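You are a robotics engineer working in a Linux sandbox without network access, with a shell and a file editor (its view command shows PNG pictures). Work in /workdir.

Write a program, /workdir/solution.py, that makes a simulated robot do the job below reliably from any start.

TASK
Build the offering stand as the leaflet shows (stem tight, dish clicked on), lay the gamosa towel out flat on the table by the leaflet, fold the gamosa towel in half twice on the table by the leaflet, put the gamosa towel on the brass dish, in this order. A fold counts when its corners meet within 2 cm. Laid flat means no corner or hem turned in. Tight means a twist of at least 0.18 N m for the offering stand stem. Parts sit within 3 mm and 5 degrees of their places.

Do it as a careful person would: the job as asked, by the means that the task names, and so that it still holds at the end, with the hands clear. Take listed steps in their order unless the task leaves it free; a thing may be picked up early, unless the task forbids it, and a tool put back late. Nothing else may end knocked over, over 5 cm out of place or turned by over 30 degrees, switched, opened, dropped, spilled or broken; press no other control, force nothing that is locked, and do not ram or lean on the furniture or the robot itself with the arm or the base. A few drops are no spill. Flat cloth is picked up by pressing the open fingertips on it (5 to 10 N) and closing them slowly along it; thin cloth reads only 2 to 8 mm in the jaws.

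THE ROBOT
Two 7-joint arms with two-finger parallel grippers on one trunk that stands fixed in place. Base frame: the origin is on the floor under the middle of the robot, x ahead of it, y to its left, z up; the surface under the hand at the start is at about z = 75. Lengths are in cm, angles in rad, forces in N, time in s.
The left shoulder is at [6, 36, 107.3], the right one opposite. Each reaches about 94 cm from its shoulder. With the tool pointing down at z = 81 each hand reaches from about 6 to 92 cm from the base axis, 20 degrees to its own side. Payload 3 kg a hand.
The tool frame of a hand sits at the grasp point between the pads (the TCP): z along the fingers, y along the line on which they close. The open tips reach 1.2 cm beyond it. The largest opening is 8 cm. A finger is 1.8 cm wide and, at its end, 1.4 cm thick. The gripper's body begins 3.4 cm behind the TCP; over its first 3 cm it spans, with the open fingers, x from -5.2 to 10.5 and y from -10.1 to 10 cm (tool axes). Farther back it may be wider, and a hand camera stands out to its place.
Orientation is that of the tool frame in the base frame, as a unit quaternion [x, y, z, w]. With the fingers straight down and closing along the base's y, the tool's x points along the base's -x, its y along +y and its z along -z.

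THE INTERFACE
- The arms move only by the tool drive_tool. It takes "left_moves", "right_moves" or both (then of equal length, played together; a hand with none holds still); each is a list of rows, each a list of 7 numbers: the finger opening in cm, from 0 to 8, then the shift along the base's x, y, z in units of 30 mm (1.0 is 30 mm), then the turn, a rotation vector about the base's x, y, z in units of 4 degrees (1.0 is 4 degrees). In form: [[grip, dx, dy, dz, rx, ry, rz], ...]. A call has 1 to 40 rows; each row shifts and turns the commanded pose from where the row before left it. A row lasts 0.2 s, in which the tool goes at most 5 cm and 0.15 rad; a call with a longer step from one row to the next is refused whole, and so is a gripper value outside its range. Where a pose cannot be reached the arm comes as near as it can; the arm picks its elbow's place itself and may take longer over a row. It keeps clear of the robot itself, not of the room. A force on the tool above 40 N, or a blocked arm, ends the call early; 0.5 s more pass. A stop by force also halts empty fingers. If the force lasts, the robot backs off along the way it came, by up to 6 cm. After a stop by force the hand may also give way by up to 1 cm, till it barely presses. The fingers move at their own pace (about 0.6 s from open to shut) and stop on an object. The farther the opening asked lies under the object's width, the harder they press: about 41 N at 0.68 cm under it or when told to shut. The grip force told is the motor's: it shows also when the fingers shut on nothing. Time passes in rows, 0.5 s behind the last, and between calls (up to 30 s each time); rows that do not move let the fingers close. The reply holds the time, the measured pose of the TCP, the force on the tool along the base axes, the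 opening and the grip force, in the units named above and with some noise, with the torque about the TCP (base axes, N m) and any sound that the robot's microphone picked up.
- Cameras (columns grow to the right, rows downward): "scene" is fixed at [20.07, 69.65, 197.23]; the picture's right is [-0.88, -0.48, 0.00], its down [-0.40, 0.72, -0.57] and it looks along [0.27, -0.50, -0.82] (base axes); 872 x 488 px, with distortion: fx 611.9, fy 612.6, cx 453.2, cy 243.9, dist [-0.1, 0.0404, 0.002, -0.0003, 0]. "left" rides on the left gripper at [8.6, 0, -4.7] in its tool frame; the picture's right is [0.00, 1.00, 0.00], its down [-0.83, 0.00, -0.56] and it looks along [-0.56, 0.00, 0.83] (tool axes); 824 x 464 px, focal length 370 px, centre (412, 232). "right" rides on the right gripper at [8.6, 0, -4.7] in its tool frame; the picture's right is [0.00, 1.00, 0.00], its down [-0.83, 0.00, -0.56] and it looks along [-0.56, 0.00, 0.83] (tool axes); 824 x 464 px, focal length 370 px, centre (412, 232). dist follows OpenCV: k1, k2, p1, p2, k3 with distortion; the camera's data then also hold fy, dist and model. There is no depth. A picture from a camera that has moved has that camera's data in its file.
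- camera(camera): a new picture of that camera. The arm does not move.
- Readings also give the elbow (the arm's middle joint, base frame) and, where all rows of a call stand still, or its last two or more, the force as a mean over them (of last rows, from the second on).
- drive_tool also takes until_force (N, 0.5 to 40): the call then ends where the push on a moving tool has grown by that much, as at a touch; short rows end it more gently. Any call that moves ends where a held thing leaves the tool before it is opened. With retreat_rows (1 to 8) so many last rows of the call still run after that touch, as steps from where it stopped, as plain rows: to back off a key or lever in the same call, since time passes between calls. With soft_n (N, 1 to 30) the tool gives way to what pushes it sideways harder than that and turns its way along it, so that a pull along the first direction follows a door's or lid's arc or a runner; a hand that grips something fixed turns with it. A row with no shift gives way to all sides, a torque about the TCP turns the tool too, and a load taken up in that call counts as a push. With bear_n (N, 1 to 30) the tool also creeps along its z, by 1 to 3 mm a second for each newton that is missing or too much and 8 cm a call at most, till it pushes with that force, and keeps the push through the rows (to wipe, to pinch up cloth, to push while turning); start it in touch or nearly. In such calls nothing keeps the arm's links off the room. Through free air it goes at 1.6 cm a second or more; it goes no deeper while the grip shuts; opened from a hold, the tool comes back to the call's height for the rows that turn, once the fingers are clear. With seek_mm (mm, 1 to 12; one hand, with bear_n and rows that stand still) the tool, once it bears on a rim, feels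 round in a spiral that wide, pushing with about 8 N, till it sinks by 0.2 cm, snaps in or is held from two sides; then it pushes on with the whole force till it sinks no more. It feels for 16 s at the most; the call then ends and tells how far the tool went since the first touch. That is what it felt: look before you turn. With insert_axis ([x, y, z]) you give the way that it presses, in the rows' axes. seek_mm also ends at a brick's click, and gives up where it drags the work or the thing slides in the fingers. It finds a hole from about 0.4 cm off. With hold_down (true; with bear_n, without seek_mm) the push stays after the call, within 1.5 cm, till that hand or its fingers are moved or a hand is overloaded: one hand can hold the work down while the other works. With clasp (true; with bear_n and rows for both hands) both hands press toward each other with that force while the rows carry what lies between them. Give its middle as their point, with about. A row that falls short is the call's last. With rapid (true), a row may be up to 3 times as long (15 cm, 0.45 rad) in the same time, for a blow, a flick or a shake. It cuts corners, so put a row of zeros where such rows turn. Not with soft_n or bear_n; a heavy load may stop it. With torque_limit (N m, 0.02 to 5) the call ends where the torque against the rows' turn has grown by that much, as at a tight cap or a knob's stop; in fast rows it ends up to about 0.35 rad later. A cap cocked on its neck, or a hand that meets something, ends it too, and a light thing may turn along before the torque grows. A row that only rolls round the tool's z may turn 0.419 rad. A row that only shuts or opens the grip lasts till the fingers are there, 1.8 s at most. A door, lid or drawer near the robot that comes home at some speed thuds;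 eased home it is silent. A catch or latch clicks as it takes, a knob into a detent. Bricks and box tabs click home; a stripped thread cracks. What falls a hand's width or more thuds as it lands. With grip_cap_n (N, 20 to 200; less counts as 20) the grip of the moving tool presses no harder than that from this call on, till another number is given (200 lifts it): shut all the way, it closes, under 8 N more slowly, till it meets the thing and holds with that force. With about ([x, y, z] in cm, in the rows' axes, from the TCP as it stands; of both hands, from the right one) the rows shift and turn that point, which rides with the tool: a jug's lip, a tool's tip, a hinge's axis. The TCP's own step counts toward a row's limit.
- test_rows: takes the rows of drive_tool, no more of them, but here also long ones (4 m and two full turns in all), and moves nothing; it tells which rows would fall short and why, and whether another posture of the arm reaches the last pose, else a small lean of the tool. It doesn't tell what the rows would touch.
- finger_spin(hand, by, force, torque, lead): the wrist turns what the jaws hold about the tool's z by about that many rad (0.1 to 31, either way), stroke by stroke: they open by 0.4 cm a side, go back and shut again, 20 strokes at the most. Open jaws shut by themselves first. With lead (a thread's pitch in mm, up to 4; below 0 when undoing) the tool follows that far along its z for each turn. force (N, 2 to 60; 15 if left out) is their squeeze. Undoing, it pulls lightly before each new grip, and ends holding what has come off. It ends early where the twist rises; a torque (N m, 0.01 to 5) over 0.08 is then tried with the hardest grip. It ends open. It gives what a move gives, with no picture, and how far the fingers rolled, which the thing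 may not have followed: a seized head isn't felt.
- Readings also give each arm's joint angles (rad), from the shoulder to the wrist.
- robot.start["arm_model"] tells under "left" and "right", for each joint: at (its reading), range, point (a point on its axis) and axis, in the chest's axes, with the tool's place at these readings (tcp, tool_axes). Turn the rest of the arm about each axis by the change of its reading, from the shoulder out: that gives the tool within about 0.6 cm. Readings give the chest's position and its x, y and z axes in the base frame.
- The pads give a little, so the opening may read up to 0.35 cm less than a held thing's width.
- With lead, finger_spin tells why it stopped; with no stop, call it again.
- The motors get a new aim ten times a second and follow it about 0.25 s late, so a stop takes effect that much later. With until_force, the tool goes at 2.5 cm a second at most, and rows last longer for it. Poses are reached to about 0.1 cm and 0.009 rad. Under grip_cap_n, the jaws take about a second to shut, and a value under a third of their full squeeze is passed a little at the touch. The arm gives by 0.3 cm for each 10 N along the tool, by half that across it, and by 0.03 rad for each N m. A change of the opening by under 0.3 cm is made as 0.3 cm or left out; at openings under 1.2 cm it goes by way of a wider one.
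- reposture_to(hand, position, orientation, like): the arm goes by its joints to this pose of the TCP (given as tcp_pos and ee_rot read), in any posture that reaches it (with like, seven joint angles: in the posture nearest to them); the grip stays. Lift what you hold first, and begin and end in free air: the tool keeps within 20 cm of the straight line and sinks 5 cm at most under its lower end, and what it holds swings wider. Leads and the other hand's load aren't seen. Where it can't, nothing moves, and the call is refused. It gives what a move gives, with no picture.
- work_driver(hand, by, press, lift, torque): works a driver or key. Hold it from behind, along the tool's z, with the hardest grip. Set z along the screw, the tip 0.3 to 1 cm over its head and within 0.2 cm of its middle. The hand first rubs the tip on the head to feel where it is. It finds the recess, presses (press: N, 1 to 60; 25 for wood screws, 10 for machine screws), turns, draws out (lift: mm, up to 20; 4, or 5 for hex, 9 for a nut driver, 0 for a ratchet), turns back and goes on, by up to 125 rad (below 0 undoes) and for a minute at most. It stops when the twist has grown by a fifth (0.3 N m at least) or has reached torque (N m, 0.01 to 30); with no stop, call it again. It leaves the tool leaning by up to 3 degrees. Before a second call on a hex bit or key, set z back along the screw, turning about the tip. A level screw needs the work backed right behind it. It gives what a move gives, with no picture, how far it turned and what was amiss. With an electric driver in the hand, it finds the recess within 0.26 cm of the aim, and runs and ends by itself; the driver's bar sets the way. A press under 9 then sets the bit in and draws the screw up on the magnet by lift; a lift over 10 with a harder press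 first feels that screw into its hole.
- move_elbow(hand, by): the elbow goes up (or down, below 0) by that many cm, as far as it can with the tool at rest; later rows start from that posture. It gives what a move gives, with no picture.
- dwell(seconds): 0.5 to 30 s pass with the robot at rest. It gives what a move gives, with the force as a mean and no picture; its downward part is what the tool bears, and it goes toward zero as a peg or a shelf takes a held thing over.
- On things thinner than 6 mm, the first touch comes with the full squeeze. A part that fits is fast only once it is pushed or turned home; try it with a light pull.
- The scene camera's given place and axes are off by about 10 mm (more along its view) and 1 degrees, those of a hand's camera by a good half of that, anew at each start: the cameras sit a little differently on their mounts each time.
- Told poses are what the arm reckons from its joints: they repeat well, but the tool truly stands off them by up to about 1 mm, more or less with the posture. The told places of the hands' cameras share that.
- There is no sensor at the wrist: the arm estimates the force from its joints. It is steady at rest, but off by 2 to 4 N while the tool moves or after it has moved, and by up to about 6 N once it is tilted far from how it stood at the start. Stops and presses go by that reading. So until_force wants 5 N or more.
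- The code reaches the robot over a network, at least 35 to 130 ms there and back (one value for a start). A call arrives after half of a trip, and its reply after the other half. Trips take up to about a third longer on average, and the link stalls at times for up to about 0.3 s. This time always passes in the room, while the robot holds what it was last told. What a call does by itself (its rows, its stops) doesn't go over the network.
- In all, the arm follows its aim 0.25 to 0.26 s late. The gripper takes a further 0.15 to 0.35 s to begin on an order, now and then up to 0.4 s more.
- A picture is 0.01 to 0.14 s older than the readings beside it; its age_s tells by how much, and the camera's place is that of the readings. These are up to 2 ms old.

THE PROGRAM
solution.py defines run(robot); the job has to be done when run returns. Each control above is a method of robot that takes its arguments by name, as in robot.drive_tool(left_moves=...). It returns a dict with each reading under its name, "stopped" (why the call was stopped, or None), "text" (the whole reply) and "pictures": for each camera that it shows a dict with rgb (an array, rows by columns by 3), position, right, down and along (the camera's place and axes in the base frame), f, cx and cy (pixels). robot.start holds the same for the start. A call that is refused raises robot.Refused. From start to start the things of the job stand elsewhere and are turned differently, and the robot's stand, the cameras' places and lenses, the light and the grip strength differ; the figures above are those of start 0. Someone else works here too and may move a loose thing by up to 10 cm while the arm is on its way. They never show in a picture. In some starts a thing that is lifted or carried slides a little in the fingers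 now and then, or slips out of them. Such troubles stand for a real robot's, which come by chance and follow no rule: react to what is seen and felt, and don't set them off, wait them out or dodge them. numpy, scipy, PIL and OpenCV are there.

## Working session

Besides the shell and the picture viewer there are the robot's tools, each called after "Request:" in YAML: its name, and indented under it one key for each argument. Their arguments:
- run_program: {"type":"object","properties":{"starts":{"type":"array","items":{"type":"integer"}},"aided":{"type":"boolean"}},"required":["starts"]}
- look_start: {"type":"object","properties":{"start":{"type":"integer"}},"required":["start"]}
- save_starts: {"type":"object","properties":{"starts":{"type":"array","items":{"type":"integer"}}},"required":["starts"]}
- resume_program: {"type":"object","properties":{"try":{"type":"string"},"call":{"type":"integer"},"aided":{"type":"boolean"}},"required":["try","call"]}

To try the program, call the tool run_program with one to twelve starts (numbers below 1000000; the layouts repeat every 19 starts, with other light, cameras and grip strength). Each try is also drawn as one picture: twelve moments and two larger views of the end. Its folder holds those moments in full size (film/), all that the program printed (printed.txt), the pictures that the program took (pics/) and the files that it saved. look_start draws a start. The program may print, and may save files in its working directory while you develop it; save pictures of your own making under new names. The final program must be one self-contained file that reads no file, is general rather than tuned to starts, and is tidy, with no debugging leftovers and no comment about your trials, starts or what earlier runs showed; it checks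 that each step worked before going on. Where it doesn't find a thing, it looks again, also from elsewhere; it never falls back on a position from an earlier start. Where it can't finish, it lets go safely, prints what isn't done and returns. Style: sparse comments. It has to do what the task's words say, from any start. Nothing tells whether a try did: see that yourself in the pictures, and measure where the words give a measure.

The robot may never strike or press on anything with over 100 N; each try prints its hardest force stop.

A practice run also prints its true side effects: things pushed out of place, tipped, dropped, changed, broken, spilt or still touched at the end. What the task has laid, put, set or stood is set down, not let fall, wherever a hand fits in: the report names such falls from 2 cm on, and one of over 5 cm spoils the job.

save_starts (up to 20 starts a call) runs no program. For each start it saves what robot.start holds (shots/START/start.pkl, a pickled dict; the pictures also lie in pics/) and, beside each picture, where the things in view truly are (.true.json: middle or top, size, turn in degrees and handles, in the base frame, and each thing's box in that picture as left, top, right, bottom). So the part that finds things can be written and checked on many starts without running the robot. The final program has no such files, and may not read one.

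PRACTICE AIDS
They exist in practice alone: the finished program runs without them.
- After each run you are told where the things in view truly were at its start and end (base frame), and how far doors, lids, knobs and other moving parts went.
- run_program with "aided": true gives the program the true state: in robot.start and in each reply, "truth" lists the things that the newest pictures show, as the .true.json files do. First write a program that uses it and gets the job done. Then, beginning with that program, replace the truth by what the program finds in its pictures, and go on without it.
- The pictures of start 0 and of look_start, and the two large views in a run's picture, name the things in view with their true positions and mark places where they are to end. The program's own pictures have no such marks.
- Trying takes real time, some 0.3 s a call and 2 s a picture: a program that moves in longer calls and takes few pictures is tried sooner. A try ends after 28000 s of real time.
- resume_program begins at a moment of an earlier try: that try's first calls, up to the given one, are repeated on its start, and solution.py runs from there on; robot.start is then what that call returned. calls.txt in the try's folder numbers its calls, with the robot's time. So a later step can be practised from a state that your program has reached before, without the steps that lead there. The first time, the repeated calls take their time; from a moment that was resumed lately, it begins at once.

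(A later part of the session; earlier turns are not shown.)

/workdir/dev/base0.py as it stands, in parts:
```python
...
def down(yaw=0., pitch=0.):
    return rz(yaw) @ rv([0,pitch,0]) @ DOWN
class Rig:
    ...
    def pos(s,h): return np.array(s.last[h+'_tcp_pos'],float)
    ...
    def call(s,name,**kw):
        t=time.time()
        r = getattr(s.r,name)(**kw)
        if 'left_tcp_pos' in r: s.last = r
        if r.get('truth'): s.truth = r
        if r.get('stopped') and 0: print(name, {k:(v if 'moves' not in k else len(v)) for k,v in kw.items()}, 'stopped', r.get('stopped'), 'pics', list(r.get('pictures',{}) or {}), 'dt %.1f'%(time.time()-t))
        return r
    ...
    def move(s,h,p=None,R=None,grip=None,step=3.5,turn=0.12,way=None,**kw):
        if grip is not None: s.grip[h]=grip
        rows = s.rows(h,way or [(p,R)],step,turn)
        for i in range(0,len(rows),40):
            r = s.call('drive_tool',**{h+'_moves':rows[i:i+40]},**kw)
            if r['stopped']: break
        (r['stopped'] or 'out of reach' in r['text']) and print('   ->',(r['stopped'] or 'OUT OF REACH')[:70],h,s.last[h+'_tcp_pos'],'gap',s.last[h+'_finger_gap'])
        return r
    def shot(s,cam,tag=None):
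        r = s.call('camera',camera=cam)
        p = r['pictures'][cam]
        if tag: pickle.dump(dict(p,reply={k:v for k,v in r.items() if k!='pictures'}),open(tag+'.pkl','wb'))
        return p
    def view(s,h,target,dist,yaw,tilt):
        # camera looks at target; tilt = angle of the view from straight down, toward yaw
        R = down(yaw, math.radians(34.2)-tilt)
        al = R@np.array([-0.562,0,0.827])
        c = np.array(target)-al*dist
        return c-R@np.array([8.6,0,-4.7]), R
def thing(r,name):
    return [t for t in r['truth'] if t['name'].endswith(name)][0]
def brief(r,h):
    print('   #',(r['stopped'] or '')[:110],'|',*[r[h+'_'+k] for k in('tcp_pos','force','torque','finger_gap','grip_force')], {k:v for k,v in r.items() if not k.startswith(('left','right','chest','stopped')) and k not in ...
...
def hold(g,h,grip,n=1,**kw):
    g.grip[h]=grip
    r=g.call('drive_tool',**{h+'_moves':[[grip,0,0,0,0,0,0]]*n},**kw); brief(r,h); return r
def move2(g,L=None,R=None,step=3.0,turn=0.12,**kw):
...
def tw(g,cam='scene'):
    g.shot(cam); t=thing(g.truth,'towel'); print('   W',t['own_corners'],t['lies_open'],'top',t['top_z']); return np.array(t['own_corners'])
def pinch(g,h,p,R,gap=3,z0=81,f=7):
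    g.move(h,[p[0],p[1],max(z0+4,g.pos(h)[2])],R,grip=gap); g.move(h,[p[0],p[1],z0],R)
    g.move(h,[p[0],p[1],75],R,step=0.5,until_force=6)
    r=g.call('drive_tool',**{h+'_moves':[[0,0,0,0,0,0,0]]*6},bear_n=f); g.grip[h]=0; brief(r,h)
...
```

```bash
cd /workdir; ls; ls dev runs; cat dev/base0.py
```

```text
dev
pics
runs
shots
solution.py
start0
tmp
dev:
base0.py
e1.py
e10.py
e2.py
e3.py
e4.py
e5.py
e6.py
e7.py
e8.py
e9.py
last.sh
mont.py

runs:
002_start2
003_start2
004_start2
005_start2
006_start2
007_start2
008_start2
009_start2
010_start2
011_start2
012_start2
013_start2
014_start2
015_start2
016_start2
import math, time, pickle
import numpy as np, cv2
from scipy.spatial.transform import Rotation as Rot

DOWN = np.array([[-1.,0,0],[0,1,0],[0,0,-1]])
def rz(a): return Rot.from_rotvec([0,0,a]).as_matrix()
def rv(v): return Rot.from_rotvec(v).as_matrix()
def down(yaw=0., pitch=0.):
    return rz(yaw) @ rv([0,pitch,0]) @ DOWN
class Rig:
    def __init__(s, robot):
        s.r = robot; s.last = robot.start
        if 'left_tcp_pos' not in s.last: s.last = robot.dwell(seconds=0.5)
        s.grip = {h: (min(8., s.last[h+'_finger_gap']) if s.last[h+'_grip_force']<3 else 0) for h in ('left','right')}
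        s.n = 0
    def pos(s,h): return np.array(s.last[h+'_tcp_pos'],float)
    def rot(s,h): return Rot.from_quat(s.last[h+'_ee_rot']).as_matrix()
    def call(s,name,**kw):
        t=time.time()
        r = getattr(s.r,name)(**kw)
        if 'left_tcp_pos' in r: s.last = r
        if r.get('truth'): s.truth = r
        if r.get('stopped') and 0: print(name, {k:(v if 'moves' not in k else len(v)) for k,v in kw.items()}, 'stopped', r.get('stopped'), 'pics', list(r.get('pictures',{}) or {}), 'dt %.1f'%(time.time()-t))
        return r
    def rows(s,h,way,step=3.5,turn=0.12,grip=None):
        p,R = s.pos(h), s.rot(h); out=[]
        g = s.grip[h] if grip is None else grip
        for q,Q in way:
            q = p if q is None else np.array(q,float); Q = R if Q is None else Q
            w = Rot.from_matrix(Q@R.T).as_rotvec()
            n = max(1,math.ceil(np.linalg.norm(q-p)/step),math.ceil(np.linalg.norm(w)/turn))
            out += [[g,*((q-p)/n/3),*(np.degrees(w)/n/4)]]*n
            p,R=q,Q
        return [[float(x) for x in r] for r in out]
    def move(s,h,p=None,R=None,grip=None,step=3.5,turn=0.12,way=None,**kw):
        if grip is not None: s.grip[h]=grip
        rows = s.rows(h,way or [(p,R)],step,turn)
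        for i in range(0,len(rows),40):
            r = s.call('drive_tool',**{h+'_moves':rows[i:i+40]},**kw)
            if r['stopped']: break
        (r['stopped'] or 'out of reach' in r['text']) and print('   ->',(r['stopped'] or 'OUT OF REACH')[:70],h,s.last[h+'_tcp_pos'],'gap',s.last[h+'_finger_gap'])
        return r
    def shot(s,cam,tag=None):
        r = s.call('camera',camera=cam)
        p = r['pictures'][cam]
        if tag: pickle.dump(dict(p,reply={k:v for k,v in r.items() if k!='pictures'}),open(tag+'.pkl','wb'))
        return p
    def view(s,h,target,dist,yaw,tilt):
        # camera looks at target; tilt = angle of the view from straight down, toward yaw
        R = down(yaw, math.radians(34.2)-tilt)
        al = R@np.array([-0.562,0,0.827])
        c = np.array(target)-al*dist
        return c-R@np.array([8.6,0,-4.7]), R
def thing(r,name):
    return [t for t in r['truth'] if t['name'].endswith(name)][0]
def brief(r,h):
    print('   #',(r['stopped'] or '')[:110],'|',*[r[h+'_'+k] for k in('tcp_pos','force','torque','finger_gap','grip_force')], {k:v for k,v in r.items() if not k.startswith(('left','right','chest','stopped')) and k not in('text','truth','pictures')})
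def tr(g,name):
    t=thing(g.truth,name); print('   T',name,t['centre'],t.get('yaw'),t.get('tilt'),t.get('foot_top_z')); return np.array(t['centre'])
def hold(g,h,grip,n=1,**kw):
    g.grip[h]=grip
    r=g.call('drive_tool',**{h+'_moves':[[grip,0,0,0,0,0,0]]*n},**kw); brief(r,h); return r
def move2(g,L=None,R=None,step=3.0,turn=0.12,**kw):
    # L,R: lists of (p,Rot) of equal length
    cur={h:(g.pos(h),g.rot(h)) for h in ('left','right')}; rows={'left':[],'right':[]}
    for a,b in zip(L,R):
        d={}
        for h,(q,Q) in (('left',a),('right',b)):
            p,P=cur[h]; q=p if q is None else np.array(q,float); Q=P if Q is None else Q
            d[h]=(q-p,Rot.from_matrix(Q@P.T).as_rotvec()); cur[h]=(q,Q)
        n=max(1,*[math.ceil(max(np.linalg.norm(v)/step,np.linalg.norm(w)/turn)) for v,w in d.values()])
        for h,(v,w) in d.items(): rows[h]+=[[float(x) for x in (g.grip[h],*(v/n/3),*(np.degrees(w)/n/4))]]*n
    for i in range(0,len(rows['left']),40):
        r=g.call('drive_tool',left_moves=rows['left'][i:i+40],right_moves=rows['right'][i:i+40],**kw)
        if r['stopped']: break
    print('   =>',(r['stopped'] or '')[:70],'OOR'*('out of reach' in r['text']),*[r[h+'_'+k] for h in('left','right') for k in('tcp_pos','force','finger_gap')])
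    return r
def tw(g,cam='scene'):
    g.shot(cam); t=thing(g.truth,'towel'); print('   W',t['own_corners'],t['lies_open'],'top',t['top_z']); return np.array(t['own_corners'])
def pinch(g,h,p,R,gap=3,z0=81,f=7):
    g.move(h,[p[0],p[1],max(z0+4,g.pos(h)[2])],R,grip=gap); g.move(h,[p[0],p[1],z0],R)
    g.move(h,[p[0],p[1],75],R,step=0.5,until_force=6)
    r=g.call('drive_tool',**{h+'_moves':[[0,0,0,0,0,0,0]]*6},bear_n=f); g.grip[h]=0; brief(r,h)
SH={'left':np.array([6,36,107.3]),'right':np.array([6,-36,107.3])}
def span(h,p,R):
    v=np.array(p)-20.7*R[:,2]-SH[h]; a=v@R[:,2]
    return math.hypot(a,np.linalg.norm(v-a*R[:,2])-8.8)
def lean(h,p,R,lim=68):
    d=np.array(p)-SH[h]; ax=np.cross(d,[0,0,1]); ax/=np.linalg.norm(ax)
    for t in range(0,75,3):
        Q=rv(ax*math.radians(t))@R
        if span(h,p,Q)<lim: break
    return np.array(p,float),Q
```

```bash
cd /workdir; cat solution.py | tail -80; cat dev/last.sh; cat dev/mont.py; tail -30 runs/016_start2/calls.txt
```

```text
    def rows(s,h,way,step=3.5,turn=0.12,grip=None):
        p,R = s.pos(h), s.rot(h); out=[]
        g = s.grip[h] if grip is None else grip
        for q,Q in way:
            q = p if q is None else np.array(q,float); Q = R if Q is None else Q
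            w = Rot.from_matrix(Q@R.T).as_rotvec()
            n = max(1,math.ceil(np.linalg.norm(q-p)/step),math.ceil(np.linalg.norm(w)/turn))
            out += [[g,*((q-p)/n/3),*(np.degrees(w)/n/4)]]*n
            p,R=q,Q
        return [[float(x) for x in r] for r in out]
    def move(s,h,p=None,R=None,grip=None,step=3.5,turn=0.12,way=None,**kw):
        if grip is not None: s.grip[h]=grip
        rows = s.rows(h,way or [(p,R)],step,turn)
        for i in range(0,len(rows),40):
            r = s.call('drive_tool',**{h+'_moves':rows[i:i+40]},**kw)
            if r['stopped']: break
        (r['stopped'] or 'out of reach' in r['text']) and print('   ->',(r['stopped'] or 'OUT OF REACH')[:70],h,s.last[h+'_tcp_pos'],'gap',s.last[h+'_finger_gap'])
        return r
    def shot(s,cam,tag=None):
        r = s.call('camera',camera=cam)
        p = r['pictures'][cam]
        if tag: pickle.dump(dict(p,reply={k:v for k,v in r.items() if k!='pictures'}),open(tag+'.pkl','wb'))
        return p
    def view(s,h,target,dist,yaw,tilt):
        # camera looks at target; tilt = angle of the view from straight down, toward yaw
        R = down(yaw, math.radians(34.2)-tilt)
        al = R@np.array([-0.562,0,0.827])
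        c = np.array(target)-al*dist
        return c-R@np.array([8.6,0,-4.7]), R
def thing(r,name):
    return [t for t in r['truth'] if t['name'].endswith(name)][0]
def brief(r,h):
    print('   #',(r['stopped'] or '')[:110],'|',*[r[h+'_'+k] for k in('tcp_pos','force','torque','finger_gap','grip_force')], {k:v for k,v in r.items() if not k.startswith(('left','right','chest','stopped')) and k not in('text','truth','pictures')})
def tr(g,name):
    t=thing(g.truth,name); print('   T',name,t['centre'],t.get('yaw'),t.get('tilt'),t.get('foot_top_z')); return np.array(t['centre'])
def hold(g,h,grip,n=1,**kw):
    g.grip[h]=grip
    r=g.call('drive_tool',**{h+'_moves':[[grip,0,0,0,0,0,0]]*n},**kw); brief(r,h); return r
def move2(g,L=None,R=None,step=3.0,turn=0.12,**kw):
    # L,R: lists of (p,Rot) of equal length
    cur={h:(g.pos(h),g.rot(h)) for h in ('left','right')}; rows={'left':[],'right':[]}
    for a,b in zip(L,R):
        d={}
        for h,(q,Q) in (('left',a),('right',b)):
            p,P=cur[h]; q=p if q is None else np.array(q,float); Q=P if Q is None else Q
            d[h]=(q-p,Rot.from_matrix(Q@P.T).as_rotvec()); cur[h]=(q,Q)
        n=max(1,*[math.ceil(max(np.linalg.norm(v)/step,np.linalg.norm(w)/turn)) for v,w in d.values()])
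        for h,(v,w) in d.items(): rows[h]+=[[float(x) for x in (g.grip[h],*(v/n/3),*(np.degrees(w)/n/4))]]*n
    for i in range(0,len(rows['left']),40):
        r=g.call('drive_tool',left_moves=rows['left'][i:i+40],right_moves=rows['right'][i:i+40],**kw)
        if r['stopped']: break
    print('   =>',(r['stopped'] or '')[:70],'OOR'*('out of reach' in r['text']),*[r[h+'_'+k] for h in('left','right') for k in('tcp_pos','force','finger_gap')])
    return r
def tw(g,cam='scene'):
    g.shot(cam); t=thing(g.truth,'towel'); print('   W',t['own_corners'],t['lies_open'],'top',t['top_z']); return np.array(t['own_corners'])
def pinch(g,h,p,R,gap=3,z0=81,f=7):
    g.move(h,[p[0],p[1],max(z0+4,g.pos(h)[2])],R,grip=gap); g.move(h,[p[0],p[1],z0],R)
    g.move(h,[p[0],p[1],75],R,step=0.5,until_force=6)
    r=g.call('drive_tool',**{h+'_moves':[[0,0,0,0,0,0,0]]*6},bear_n=f); g.grip[h]=0; brief(r,h)
SH={'left':np.array([6,36,107.3]),'right':np.array([6,-36,107.3])}
def span(h,p,R):
    v=np.array(p)-20.7*R[:,2]-SH[h]; a=v@R[:,2]
    return math.hypot(a,np.linalg.norm(v-a*R[:,2])-8.8)
def lean(h,p,R,lim=68):
    d=np.array(p)-SH[h]; ax=np.cross(d,[0,0,1]); ax/=np.linalg.norm(ax)
    for t in range(0,75,3):
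        Q=rv(ax*math.radians(t))@R
        if span(h,p,Q)<lim: break
    return np.array(p,float),Q
def run(robot):
    g = Rig(robot); g.truth=robot.start
    rad=math.radians; h='left'
    for yaw in (-90,-180,-135,0):
        R=down(rad(yaw))
        g.move(h,*lean(h,[56,-3,124],R),step=2.5)
        g.call('dwell',seconds=1); k=tw(g)
        g.move(h,way=[lean(h,[56,3,117],R),lean(h,[56,25,103],R),lean(h,[56,48,95],R)],step=2)
        g.move('right',*g.view('right',[55,17,75],32,rad(50),rad(25))); k=tw(g,'right')
        g.move('right',[40,-20,110],down(0))
        if yaw!=0: g.move(h,*lean(h,[55,20,124],R),step=2.5)
#!/bin/bash
# last.sh N cols width [pattern] : montage of the last N pictures of the newest run
d=$(ls -d /workdir/runs/*/ | sort | tail -1); cd $d/pics
python3 /workdir/dev/mont.py /workdir/tmp/a.png $2 $3 $(ls *${4}.png | grep -v ^000 | sort -n | tail -$1)
import sys,cv2,numpy as np
out=sys.argv[1]; cols=int(sys.argv[2]); w=int(sys.argv[3]); fs=sys.argv[4:]
ims=[]
for f in fs:
    a=cv2.imread(f); 
    if not ims: h=int(round(a.shape[0]*w/a.shape[1]))
    s=min(w/a.shape[1],h/a.shape[0])
    a=cv2.resize(a,(int(a.shape[1]*s),int(a.shape[0]*s)),interpolation=cv2.INTER_AREA if s<1 else cv2.INTER_CUBIC)
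    b=np.zeros((h,w,3),np.uint8); b[:a.shape[0],:a.shape[1]]=a
    p=f.split('/'); lab=(p[-3][-10:]+' ' if len(p)>2 else '')+p[-1][:-4]
    cv2.putText(b,lab,(4,14),0,.45,(0,0,0),3);cv2.putText(b,lab,(4,14),0,.45,(0,255,255),1); ims.append(b)
while len(ims)%cols: ims.append(ims[0]*0)
cv2.imwrite(out,np.vstack([np.hstack(ims[i:i+cols]) for i in range(0,len(ims),cols)]))
168 242.2 s dwell
169 242.3 s camera
170 249.3 s drive_tool
171 252.1 s drive_tool
172 252.2 s camera
173 254.9 s drive_tool
174 258.9 s drive_tool
175 262.3 s drive_tool
176 263.9 s dwell
177 263.9 s camera
178 270.9 s drive_tool
179 273.7 s drive_tool
180 273.7 s camera
181 276.5 s drive_tool
182 280.5 s drive_tool
183 283.1 s drive_tool
184 284.7 s dwell
185 284.7 s camera
186 291.7 s drive_tool
187 294.5 s drive_tool
188 294.6 s camera
189 297.4 s drive_tool
190 301.3 s drive_tool
191 305.9 s drive_tool
192 307.5 s dwell
193 307.5 s camera
194 314.5 s drive_tool
195 318.1 s drive_tool
196 318.1 s camera
197 321.8 s drive_tool
```

View /workdir/runs/016_start2/pics/223_right.png

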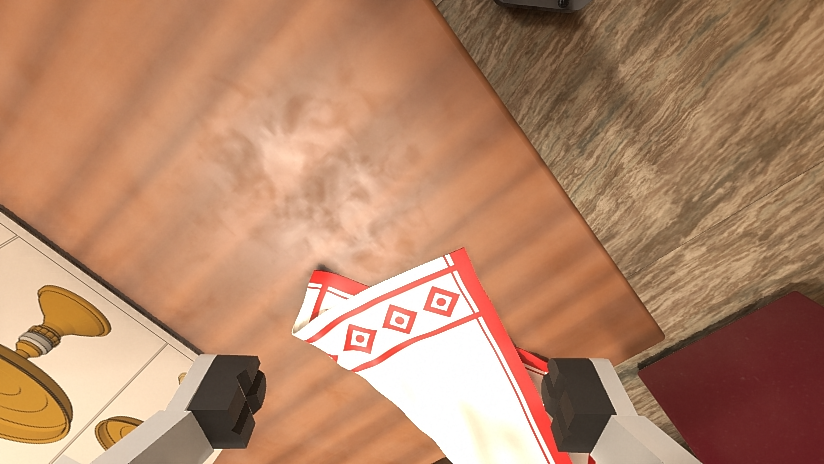

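View /workdir/start0/pics/000_scene.png

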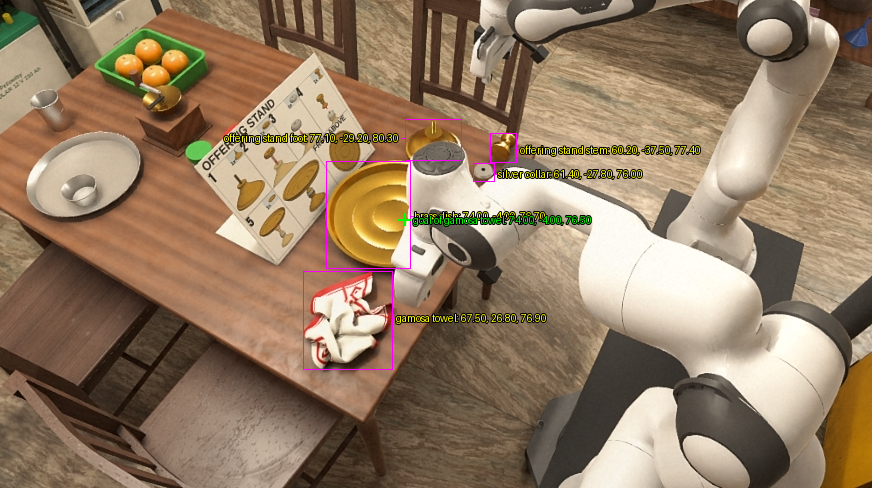

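```bash
cd /workdir; cat shots/2/pics/000_scene.true.json | python3 -c "
import json,sys
d=json.load(sys.stdin)
for t in (d if isinstance(d,list) else d.get('truth',d)): print(t)
"; cat runs/016_start2/printed.txt
```

```text
time_s
things
   W [[53.8, 7.5, 79.5], [56.9, -4.9, 102.0], [56.3, -4.1, 121.3], [56.7, -2.4, 86.3]] 0.12 top 124.0
   W [[52.3, 21.2, 75.1], [52.1, 41.8, 76.2], [56.1, 47.3, 91.9], [50.7, 25.5, 75.4]] 0.34 top 95.0
   W [[63.1, -2.2, 78.8], [57.8, -2.4, 101.2], [55.0, -2.9, 121.3], [53.2, 0.2, 86.7]] 0.1 top 123.9
   W [[63.6, 13.6, 76.0], [57.1, 47.1, 72.7], [55.1, 48.4, 92.1], [52.2, 20.7, 75.1]] 0.4 top 94.9
   W [[60.5, 3.1, 78.7], [53.5, -4.2, 101.8], [55.3, -3.5, 121.1], [55.1, -3.2, 86.1]] 0.09 top 123.8
   W [[59.9, 15.1, 76.1], [60.0, 46.8, 73.1], [55.0, 47.6, 92.3], [61.6, 19.8, 78.4]] 0.24 top 95.1
   W [[54.3, -3.4, 78.6], [58.4, -7.5, 102.1], [57.1, -3.1, 121.3], [56.9, -1.0, 86.1]] 0.09 top 123.8
   W [[50.9, 12.5, 75.4], [59.2, 39.4, 75.1], [57.0, 48.4, 92.0], [54.5, 31.6, 75.1]] 0.29 top 94.8
```

```bash
cd /workdir/dev; cat > e11.py <<'EOF'
def run(robot):
    g = Rig(robot); g.truth=robot.start
    rad=math.radians
    g.grip['left']=0
    print(g.last['left_joint angles'],g.last['right_joint angles'])
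    pinch(g,'right',[53.9,21.9],down(rad(35)),gap=2.5)
    g.shot('right')
    g.move('right',[53.9,21.9,80],step=1.5)
    L=down(rad(-200)); R=down(rad(45))
    move2(g,[([58,42,108],L)],[([58,10,108],R)],step=2)
    tw(g)
    move2(g,[([72,36,108],L)],[([72,0,108],R)],step=2)
    tw(g)
    for i in range(3):
        move2(g,[([72,36.5+.5*i,108],L)],[([72,-.5-.5*i,108],R)],step=2)
        tw(g)
    print(g.last['left_joint angles'],g.last['right_joint angles'])
    move2(g,[([76,37,102],L),([66,37,92],L)],[([76,-1,102],R),([66,-1,92],R)],step=2)
    tw(g)
    move2(g,[([52,37,81],L),([48,37,77.3],L)],[([52,-1,81],R),([48,-1,77.3],R)],step=1.5)
    tw(g); g.shot('left'); g.shot('right')
    g.grip['left']=g.grip['right']=3
    g.call('drive_tool',left_moves=[[3,0,0,0,0,0,0]]*2,right_moves=[[3,0,0,0,0,0,0]]*2)
    move2(g,[([48,37,90],L)],[([48,-1,90],R)],step=1.5)
    g.move('right',[40,-20,110],down(0),grip=8)
    g.move('left',*g.view('left',[60,18,75],45,rad(0),rad(10)),grip=8); tw(g,'left')
EOF
cat base0.py e11.py > ../solution.py
```

```text
(no output)
```

Request:
resume_program:
  try: "016_start2"
  call: 180
  aided: true

```text
start 2: the program ran to its end; ended at 310 s after 27 calls; force stops 0; side effects: none; picture: runs/017_start2/film.png
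truly, at the start (base frame, cm): offering stand foot middle [65.0, -30.5, 80.3], turned -90.0 degrees; petal ring middle [48.4, -17.5, 75.6], turned 8.0 degrees; silver collar middle [50.0, -28.1, 76.0], turned 5.0 degrees; offering stand stem middle [49.0, -37.4, 77.4], turned -170.0 degrees; brass dish middle [64.0, -4.0, 76.7], turned -90.0 degrees; gamosa towel middle [57.5, 26.8, 76.9], its own corners [[51.3, 30.7, 76.1], [51.1, 17.8, 78.3], [60.0, 12.0, 76.1], [63.4, 31.8, 75.1]], 28% lying open; table by the leaflet top [64.5, 0.0, 75.0], turned -90.0 degrees; brass dish top [64.0, -4.0, 76.5], turned -90.0 degrees; offering stand leaflet middle [90.0, 0.0, 88.3], turned -90.0 degrees
truly, at the end (base frame, cm): offering stand foot middle [65.3, -31.2, 80.3], turned -93.0 degrees; brass dish middle [65.3, -31.2, 91.8], turned -87.0 degrees; gamosa towel middle [67.6, 33.7, 75.9], its own corners [[60.6, 27.0, 75.8], [70.8, 43.3, 75.0], [47.8, 39.4, 75.9], [65.7, 39.9, 75.1]], 33% lying open; table by the leaflet top [64.5, 0.0, 75.0], turned -90.0 degrees; brass dish top [65.3, -31.2, 91.5], turned -87.0 degrees
[-0.211, 0.068, -0.023, 2.33, -0.002, 0.737, -3.375] [0.642, 0.548, 0.223, 1.511, -0.122, 1.262, 0.019]
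   -> stopped in row 12 (right hand): the force on the tool changed by as mu right [53.99, 21.91, 76.41] gap 2.44
   #  | [53.98, 21.97, 76.38] [2.3, 3.6, 6.0] [-0.33, 0.17, 0.11] 0.0 25.3 {'clock': 282.8}
   =>   [58.07, 42.01, 108.05] [-1.7, -0.8, 0.3] 0.15 [58.0, 10.05, 107.99] [1.0, 1.2, 0.8] 0.0
   W [[61.0, 21.3, 76.0], [56.0, 43.6, 85.9], [57.3, 42.6, 105.3], [52.6, 32.6, 75.1]] 0.22 top 107.9
   =>   [71.99, 36.03, 108.02] [-2.4, 0.6, 0.0] 0.15 [72.03, -0.05, 108.01] [1.2, 1.9, 1.3] 0.0
   W [[60.6, 27.1, 75.8], [72.7, 41.2, 86.2], [71.3, 36.7, 105.2], [66.2, 40.0, 75.1]] 0.2 top 107.9
   =>   [71.97, 36.46, 107.97] [-2.0, -0.4, -0.2] 0.15 [72.03, -0.56, 107.94] [1.0, 1.3, 0.6] 0.0
   W [[60.6, 27.1, 75.9], [71.6, 41.5, 86.2], [71.2, 37.1, 105.2], [66.2, 40.0, 75.1]] 0.2 top 107.9
   =>   [72.04, 37.0, 107.94] [-1.6, 0.5, 0.4] 0.15 [72.0, -0.96, 108.05] [0.7, 0.1, 0.5] 0.0
   W [[60.6, 27.1, 75.9], [71.9, 41.7, 86.0], [71.2, 37.6, 105.2], [66.2, 40.0, 75.1]] 0.2 top 107.8
   =>   [71.97, 37.54, 108.03] [-1.9, 0.2, 0.5] 0.15 [71.98, -1.51, 107.99] [1.5, 0.4, -0.3] 0.0
   W [[60.6, 27.1, 75.9], [71.8, 42.0, 86.2], [71.2, 38.2, 105.3], [66.2, 40.0, 75.1]] 0.2 top 107.9
[-0.093, 0.339, 0.08, 1.59, -0.024, 1.211, -3.498] [0.389, 0.698, 0.154, 1.026, -0.096, 1.429, -0.262]
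   =>   [66.03, 37.03, 91.99] [-0.8, -1.1, -0.2] 0.15 [65.98, -1.0, 92.01] [1.1, 1.0, 1.6] 0.0
   W [[60.6, 27.1, 75.9], [75.4, 42.6, 75.1], [65.2, 37.7, 89.3], [66.2, 40.0, 75.1]] 0.29 top 91.9
   =>   [47.95, 36.93, 77.24] [-1.7, 0.1, -0.1] 0.15 [47.95, -0.98, 77.26] [1.4, 1.0, -0.5] 0.0
   W [[60.6, 27.0, 75.8], [70.8, 43.3, 75.0], [47.2, 38.5, 75.9], [65.7, 39.9, 75.1]] 0.33 top 78.9
   =>   [47.98, 36.99, 89.97] [-1.6, -0.8, -1.5] 2.96 [48.05, -1.01, 89.93] [0.5, 0.5, 0.6] 3.0
   -> OUT OF REACH left [52.29, 28.81, 99.2] gap 7.99
   W [[60.6, 27.0, 75.8], [70.8, 43.3, 75.0], [47.8, 39.4, 75.9], [65.7, 39.9, 75.1]] 0.33 top 78.8
```

```bash
cd /workdir; ls runs/017_start2/pics; bash dev/last.sh 4 2 824 right
```

```text
226_right.json
226_right.png
232_right.json
232_right.png
235_scene.json
235_scene.png
237_scene.json
237_scene.png
239_scene.json
239_scene.png
241_scene.json
241_scene.png
243_scene.json
243_scene.png
245_scene.json
245_scene.png
247_scene.json
247_scene.png
248_left.json
248_left.png
249_right.json
249_right.png
254_left.json
254_left.png
```

View /workdir/tmp/a.png

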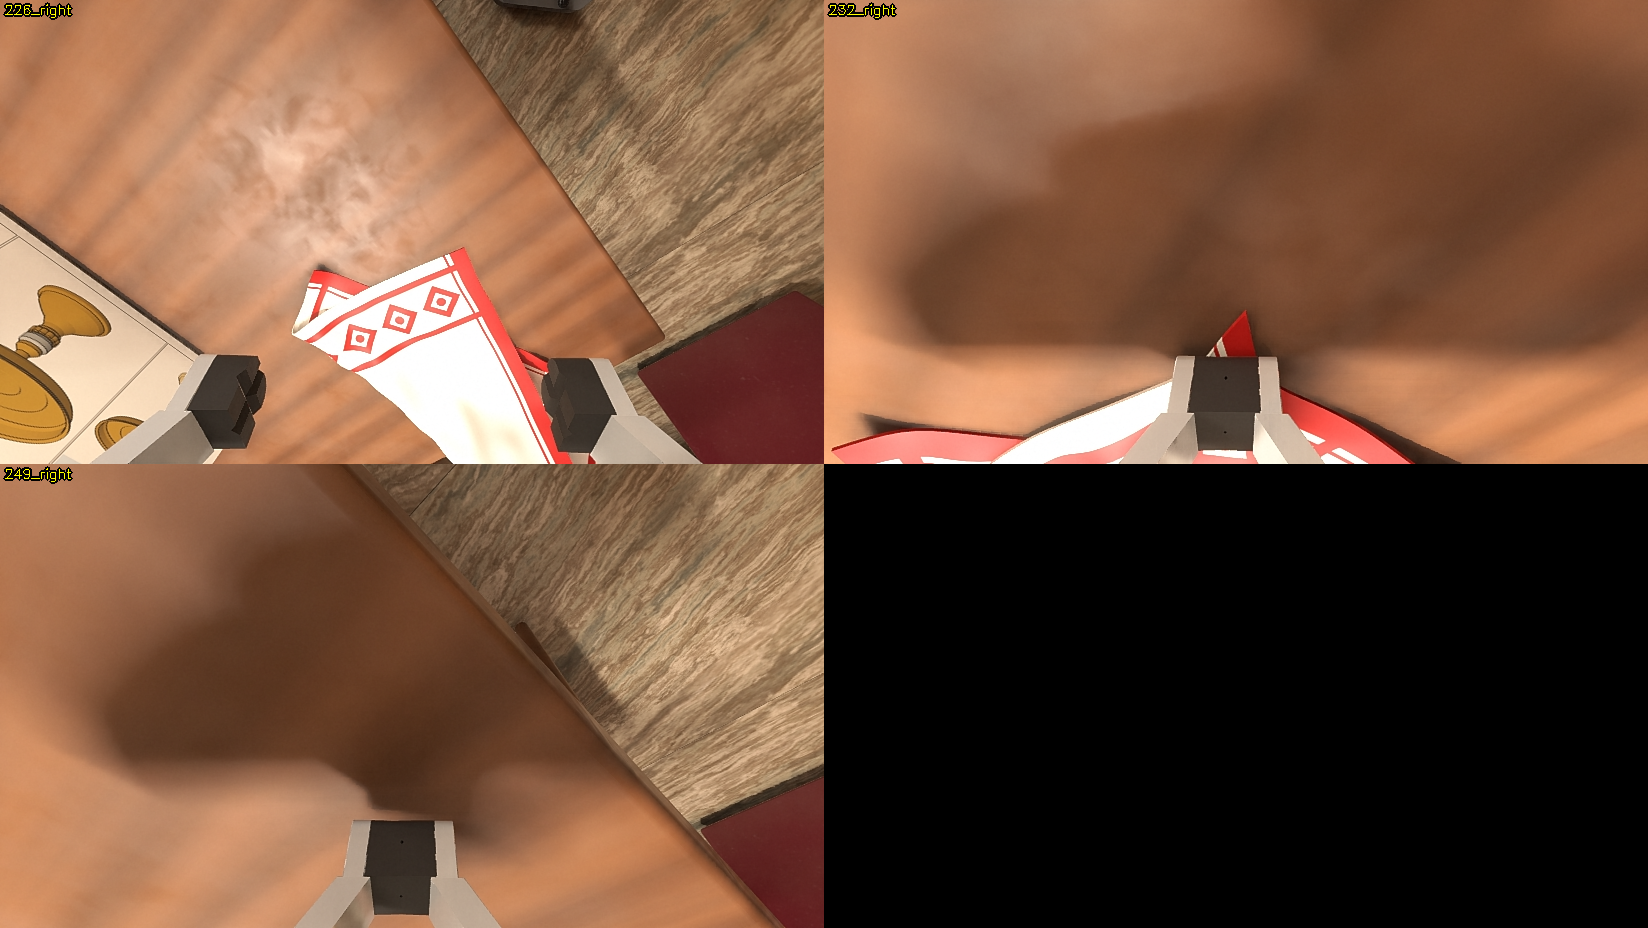

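```bash
cd /workdir/dev; cat >> base0.py <<'EOF'
def pinch2(g,h,p,R,gap=3,seq=None,f=7,z0=78.5,uf=6,**kw):
    g.move(h,[p[0],p[1],max(z0,g.pos(h)[2])],R,grip=gap); g.move(h,[p[0],p[1],z0],R)
    r=g.move(h,[p[0],p[1],75],R,step=0.5,until_force=uf); z=g.pos(h)[2]
    if seq is None: seq=[0]*6
    r=g.call('drive_tool',**{h+'_moves':[[float(s),0,0,0,0,0,0] for s in seq]},bear_n=f,**kw); g.grip[h]=0; brief(r,h)
    return r[h+'_finger_gap']
EOF
cat > e12.py <<'EOF'
def run(robot):
    g = Rig(robot); g.truth=robot.start
    rad=math.radians; h='right'
    g.grip['left']=0
    b=np.array([math.cos(rad(35)),math.sin(rad(35))]); tip=np.array([52.2,20.7])
    slow=lambda a,n: [a]*3+list(np.linspace(a,1.3,n)[1:])+[0]*3
    for inset,gap,seq in ((2,2.5,slow(2.5,5)),(2.5,2.5,slow(2.5,5)),(3,3,None),(3,3,slow(3,6)),(3.5,4,None)):
        print('inset',inset,'gap',gap,seq)
        w=pinch2(g,h,tip+b*inset,down(rad(35)),gap=gap,seq=seq)
        g.shot(h); t=thing(g.truth,'towel'); print(t['own_corners'])
        g.move(h,g.pos(h)+[0,0,1.5],step=1); print(g.last[h+'_finger_gap'])
        g.shot(h); t=thing(g.truth,'towel'); print(t['own_corners'])
        g.move(h,g.pos(h)-[0,0,1],step=1)
        hold(g,h,gap,2); g.move(h,g.pos(h)+[0,0,6])
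        g.shot(h); t=thing(g.truth,'towel'); print(t['own_corners']); tip=np.array(t['own_corners'][3][:2])
EOF
cat base0.py e12.py > ../solution.py
```

```text
(no output)
```

Request:
resume_program:
  try: "016_start2"
  call: 180
  aided: true

```text
start 2: the program ran to its end; ended at 341 s after 55 calls; force stops 0; side effects: xo towel is still touched; picture: runs/018_start2/film.png
truly, at the start (base frame, cm): offering stand foot middle [65.0, -30.5, 80.3], turned -90.0 degrees; petal ring middle [48.4, -17.5, 75.6], turned 8.0 degrees; silver collar middle [50.0, -28.1, 76.0], turned 5.0 degrees; offering stand stem middle [49.0, -37.4, 77.4], turned -170.0 degrees; brass dish middle [64.0, -4.0, 76.7], turned -90.0 degrees; gamosa towel middle [57.5, 26.8, 76.9], its own corners [[51.3, 30.7, 76.1], [51.1, 17.8, 78.3], [60.0, 12.0, 76.1], [63.4, 31.8, 75.1]], 28% lying open; table by the leaflet top [64.5, 0.0, 75.0], turned -90.0 degrees; brass dish top [64.0, -4.0, 76.5], turned -90.0 degrees; offering stand leaflet middle [90.0, 0.0, 88.3], turned -90.0 degrees
truly, at the end (base frame, cm): brass dish middle [65.3, -31.2, 91.8], turned -87.0 degrees; gamosa towel middle [59.7, 35.6, 79.2], its own corners [[63.5, 13.5, 75.5], [57.1, 47.3, 72.6], [55.1, 48.4, 92.1], [49.4, 22.5, 75.3]], 41% lying open; offering stand leaflet middle [90.0, 0.0, 88.3], turned -90.0 degrees
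92.1], [51.8, 21.2, 75.1]]
inset 2.5 gap 2.5 [2.5, 2.5, 2.5, np.float64(2.2), np.float64(1.9), np.float64(1.6), np.float64(1.3), 0, 0, 0]
   -> stopped in row 7 (right hand): the force on the tool changed by as muc right [53.87, 22.59, 76.41] gap 2.52
   #  | [53.93, 22.66, 76.37] [2.3, 1.2, 7.2] [-0.1, 0.2, 0.09] 0.0 31.9 {'clock': 298.4}
[[63.6, 13.7, 76.2], [57.1, 47.3, 72.6], [55.1, 48.3, 92.1], [51.6, 21.5, 75.1]]
0.0
[[63.7, 13.6, 76.2], [57.1, 47.3, 72.6], [55.1, 48.4, 92.1], [51.1, 21.8, 75.1]]
   #  | [53.84, 22.58, 76.5] [1.1, 0.1, 0.4] [-0.05, 0.07, 0.08] 2.52 0.0 {'clock': 301.7}
[[63.7, 13.6, 76.2], [57.1, 47.3, 72.6], [55.1, 48.3, 92.1], [51.1, 21.8, 75.1]]
inset 3 gap 3 None
   -> stopped in row 6 (right hand): the force on the tool changed by as muc right [53.67, 23.51, 76.41] gap 3.0
   #  | [53.66, 23.56, 76.36] [1.8, 0.3, 6.7] [-0.17, 0.09, -0.02] 0.15 1.7 {'clock': 313.6}
[[63.6, 13.5, 75.6], [57.1, 47.3, 72.6], [55.1, 48.4, 92.1], [50.8, 22.2, 75.1]]
0.0
[[63.5, 13.5, 75.7], [57.1, 47.3, 72.6], [55.1, 48.4, 92.1], [50.4, 22.4, 75.1]]
   #  | [53.58, 23.51, 76.57] [1.5, -0.8, 1.1] [0.09, 0.04, 0.09] 3.0 0.0 {'clock': 317.4}
[[63.5, 13.5, 75.7], [57.1, 47.4, 72.6], [55.1, 48.3, 92.1], [50.4, 22.4, 75.1]]
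inset 3 gap 3 [3, 3, 3, np.float64(2.66), np.float64(2.3200000000000003), np.float64(1.98), np.float64(1.6400000000000001), np.float64(1.3), 0, 0, 0]
   -> stopped in row 7 (right hand): the force on the tool changed by as muc right [52.82, 24.22, 76.41] gap 3.0
   #  | [52.87, 24.2, 76.4] [1.9, -0.4, 8.0] [-0.1, 0.17, -0.07] 0.15 41.9 {'clock': 325.8}
[[63.5, 13.5, 75.6], [57.1, 47.4, 72.6], [55.1, 48.4, 92.1], [50.1, 23.3, 75.1]]
0.15
[[63.6, 13.5, 75.6], [57.1, 47.3, 72.6], [55.1, 48.4, 92.1], [51.3, 22.9, 75.1]]
   #  | [52.78, 24.11, 76.5] [0.9, 0.8, 0.5] [-0.1, 0.01, 0.17] 2.96 0.1 {'clock': 329.1}
[[63.6, 13.6, 75.7], [57.1, 47.4, 72.6], [55.1, 48.4, 92.1], [50.3, 22.2, 75.1]]
inset 3.5 gap 4 None
   -> stopped in row 7 (right hand): the force on the tool changed by as muc right [53.16, 24.23, 76.39] gap 3.96
   #  | [53.15, 24.26, 76.38] [1.5, -0.6, 6.4] [-0.05, -0.07, 0.0] 0.0 32.6 {'clock': 336.5}
[[63.5, 13.6, 75.6], [57.1, 47.4, 72.6], [55.1, 48.4, 92.1], [50.3, 22.8, 76.2]]
0.0
[[63.5, 13.5, 75.5], [57.1, 47.4, 72.6], [55.1, 48.4, 92.1], [49.4, 22.5, 75.3]]
   #  | [53.1, 24.23, 76.57] [1.1, 0.9, 1.4] [0.02, 0.19, 0.04] 4.0 0.1 {'clock': 339.9}
[[63.5, 13.5, 75.5], [57.1, 47.4, 72.6], [55.1, 48.4, 92.1], [49.4, 22.5, 75.3]]
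```

```bash
cd /workdir; head -8 runs/018_start2/printed.txt; d=runs/018_start2/pics; python3 - <<'EOF'
import cv2,glob,numpy as np
fs=sorted(glob.glob('/workdir/runs/018_start2/pics/*_right.png'))[1:]
ims=[cv2.imread(f)[230:464,212:612] for f in fs]
for f,a in zip(fs,ims): cv2.putText(a,f[-13:-4],(4,14),0,.45,(0,255,255),1)
cv2.imwrite('/workdir/tmp/a.png',np.vstack([np.hstack(ims[i:i+3]) for i in range(0,15,3)]))
EOF
```

```text
inset 2 gap 2.5 [2.5, 2.5, 2.5, np.float64(2.2), np.float64(1.9), np.float64(1.6), np.float64(1.3), 0, 0, 0]
   -> stopped in row 7 (right hand): the force on the tool changed by as muc right [53.84, 21.86, 76.39] gap 2.44
   #  | [53.9, 21.93, 76.36] [0.9, 0.5, 7.8] [-0.21, 0.04, 0.04] 0.15 1.0 {'clock': 286.9}
[[63.7, 13.6, 76.0], [57.1, 47.3, 72.6], [55.1, 48.3, 92.1], [52.0, 21.1, 75.1]]
0.0
[[63.7, 13.6, 76.0], [57.1, 47.2, 72.6], [55.1, 48.4, 92.1], [51.8, 21.2, 75.1]]
   #  | [53.82, 21.87, 76.5] [2.1, -0.2, -0.2] [-0.1, 0.32, 0.02] 2.52 0.0 {'clock': 290.7}
[[63.7, 13.6, 76.0], [57.1, 47.3, 72.6], [55.1, 48.3, 92.1], [51.8, 21.2, 75.1]]
```

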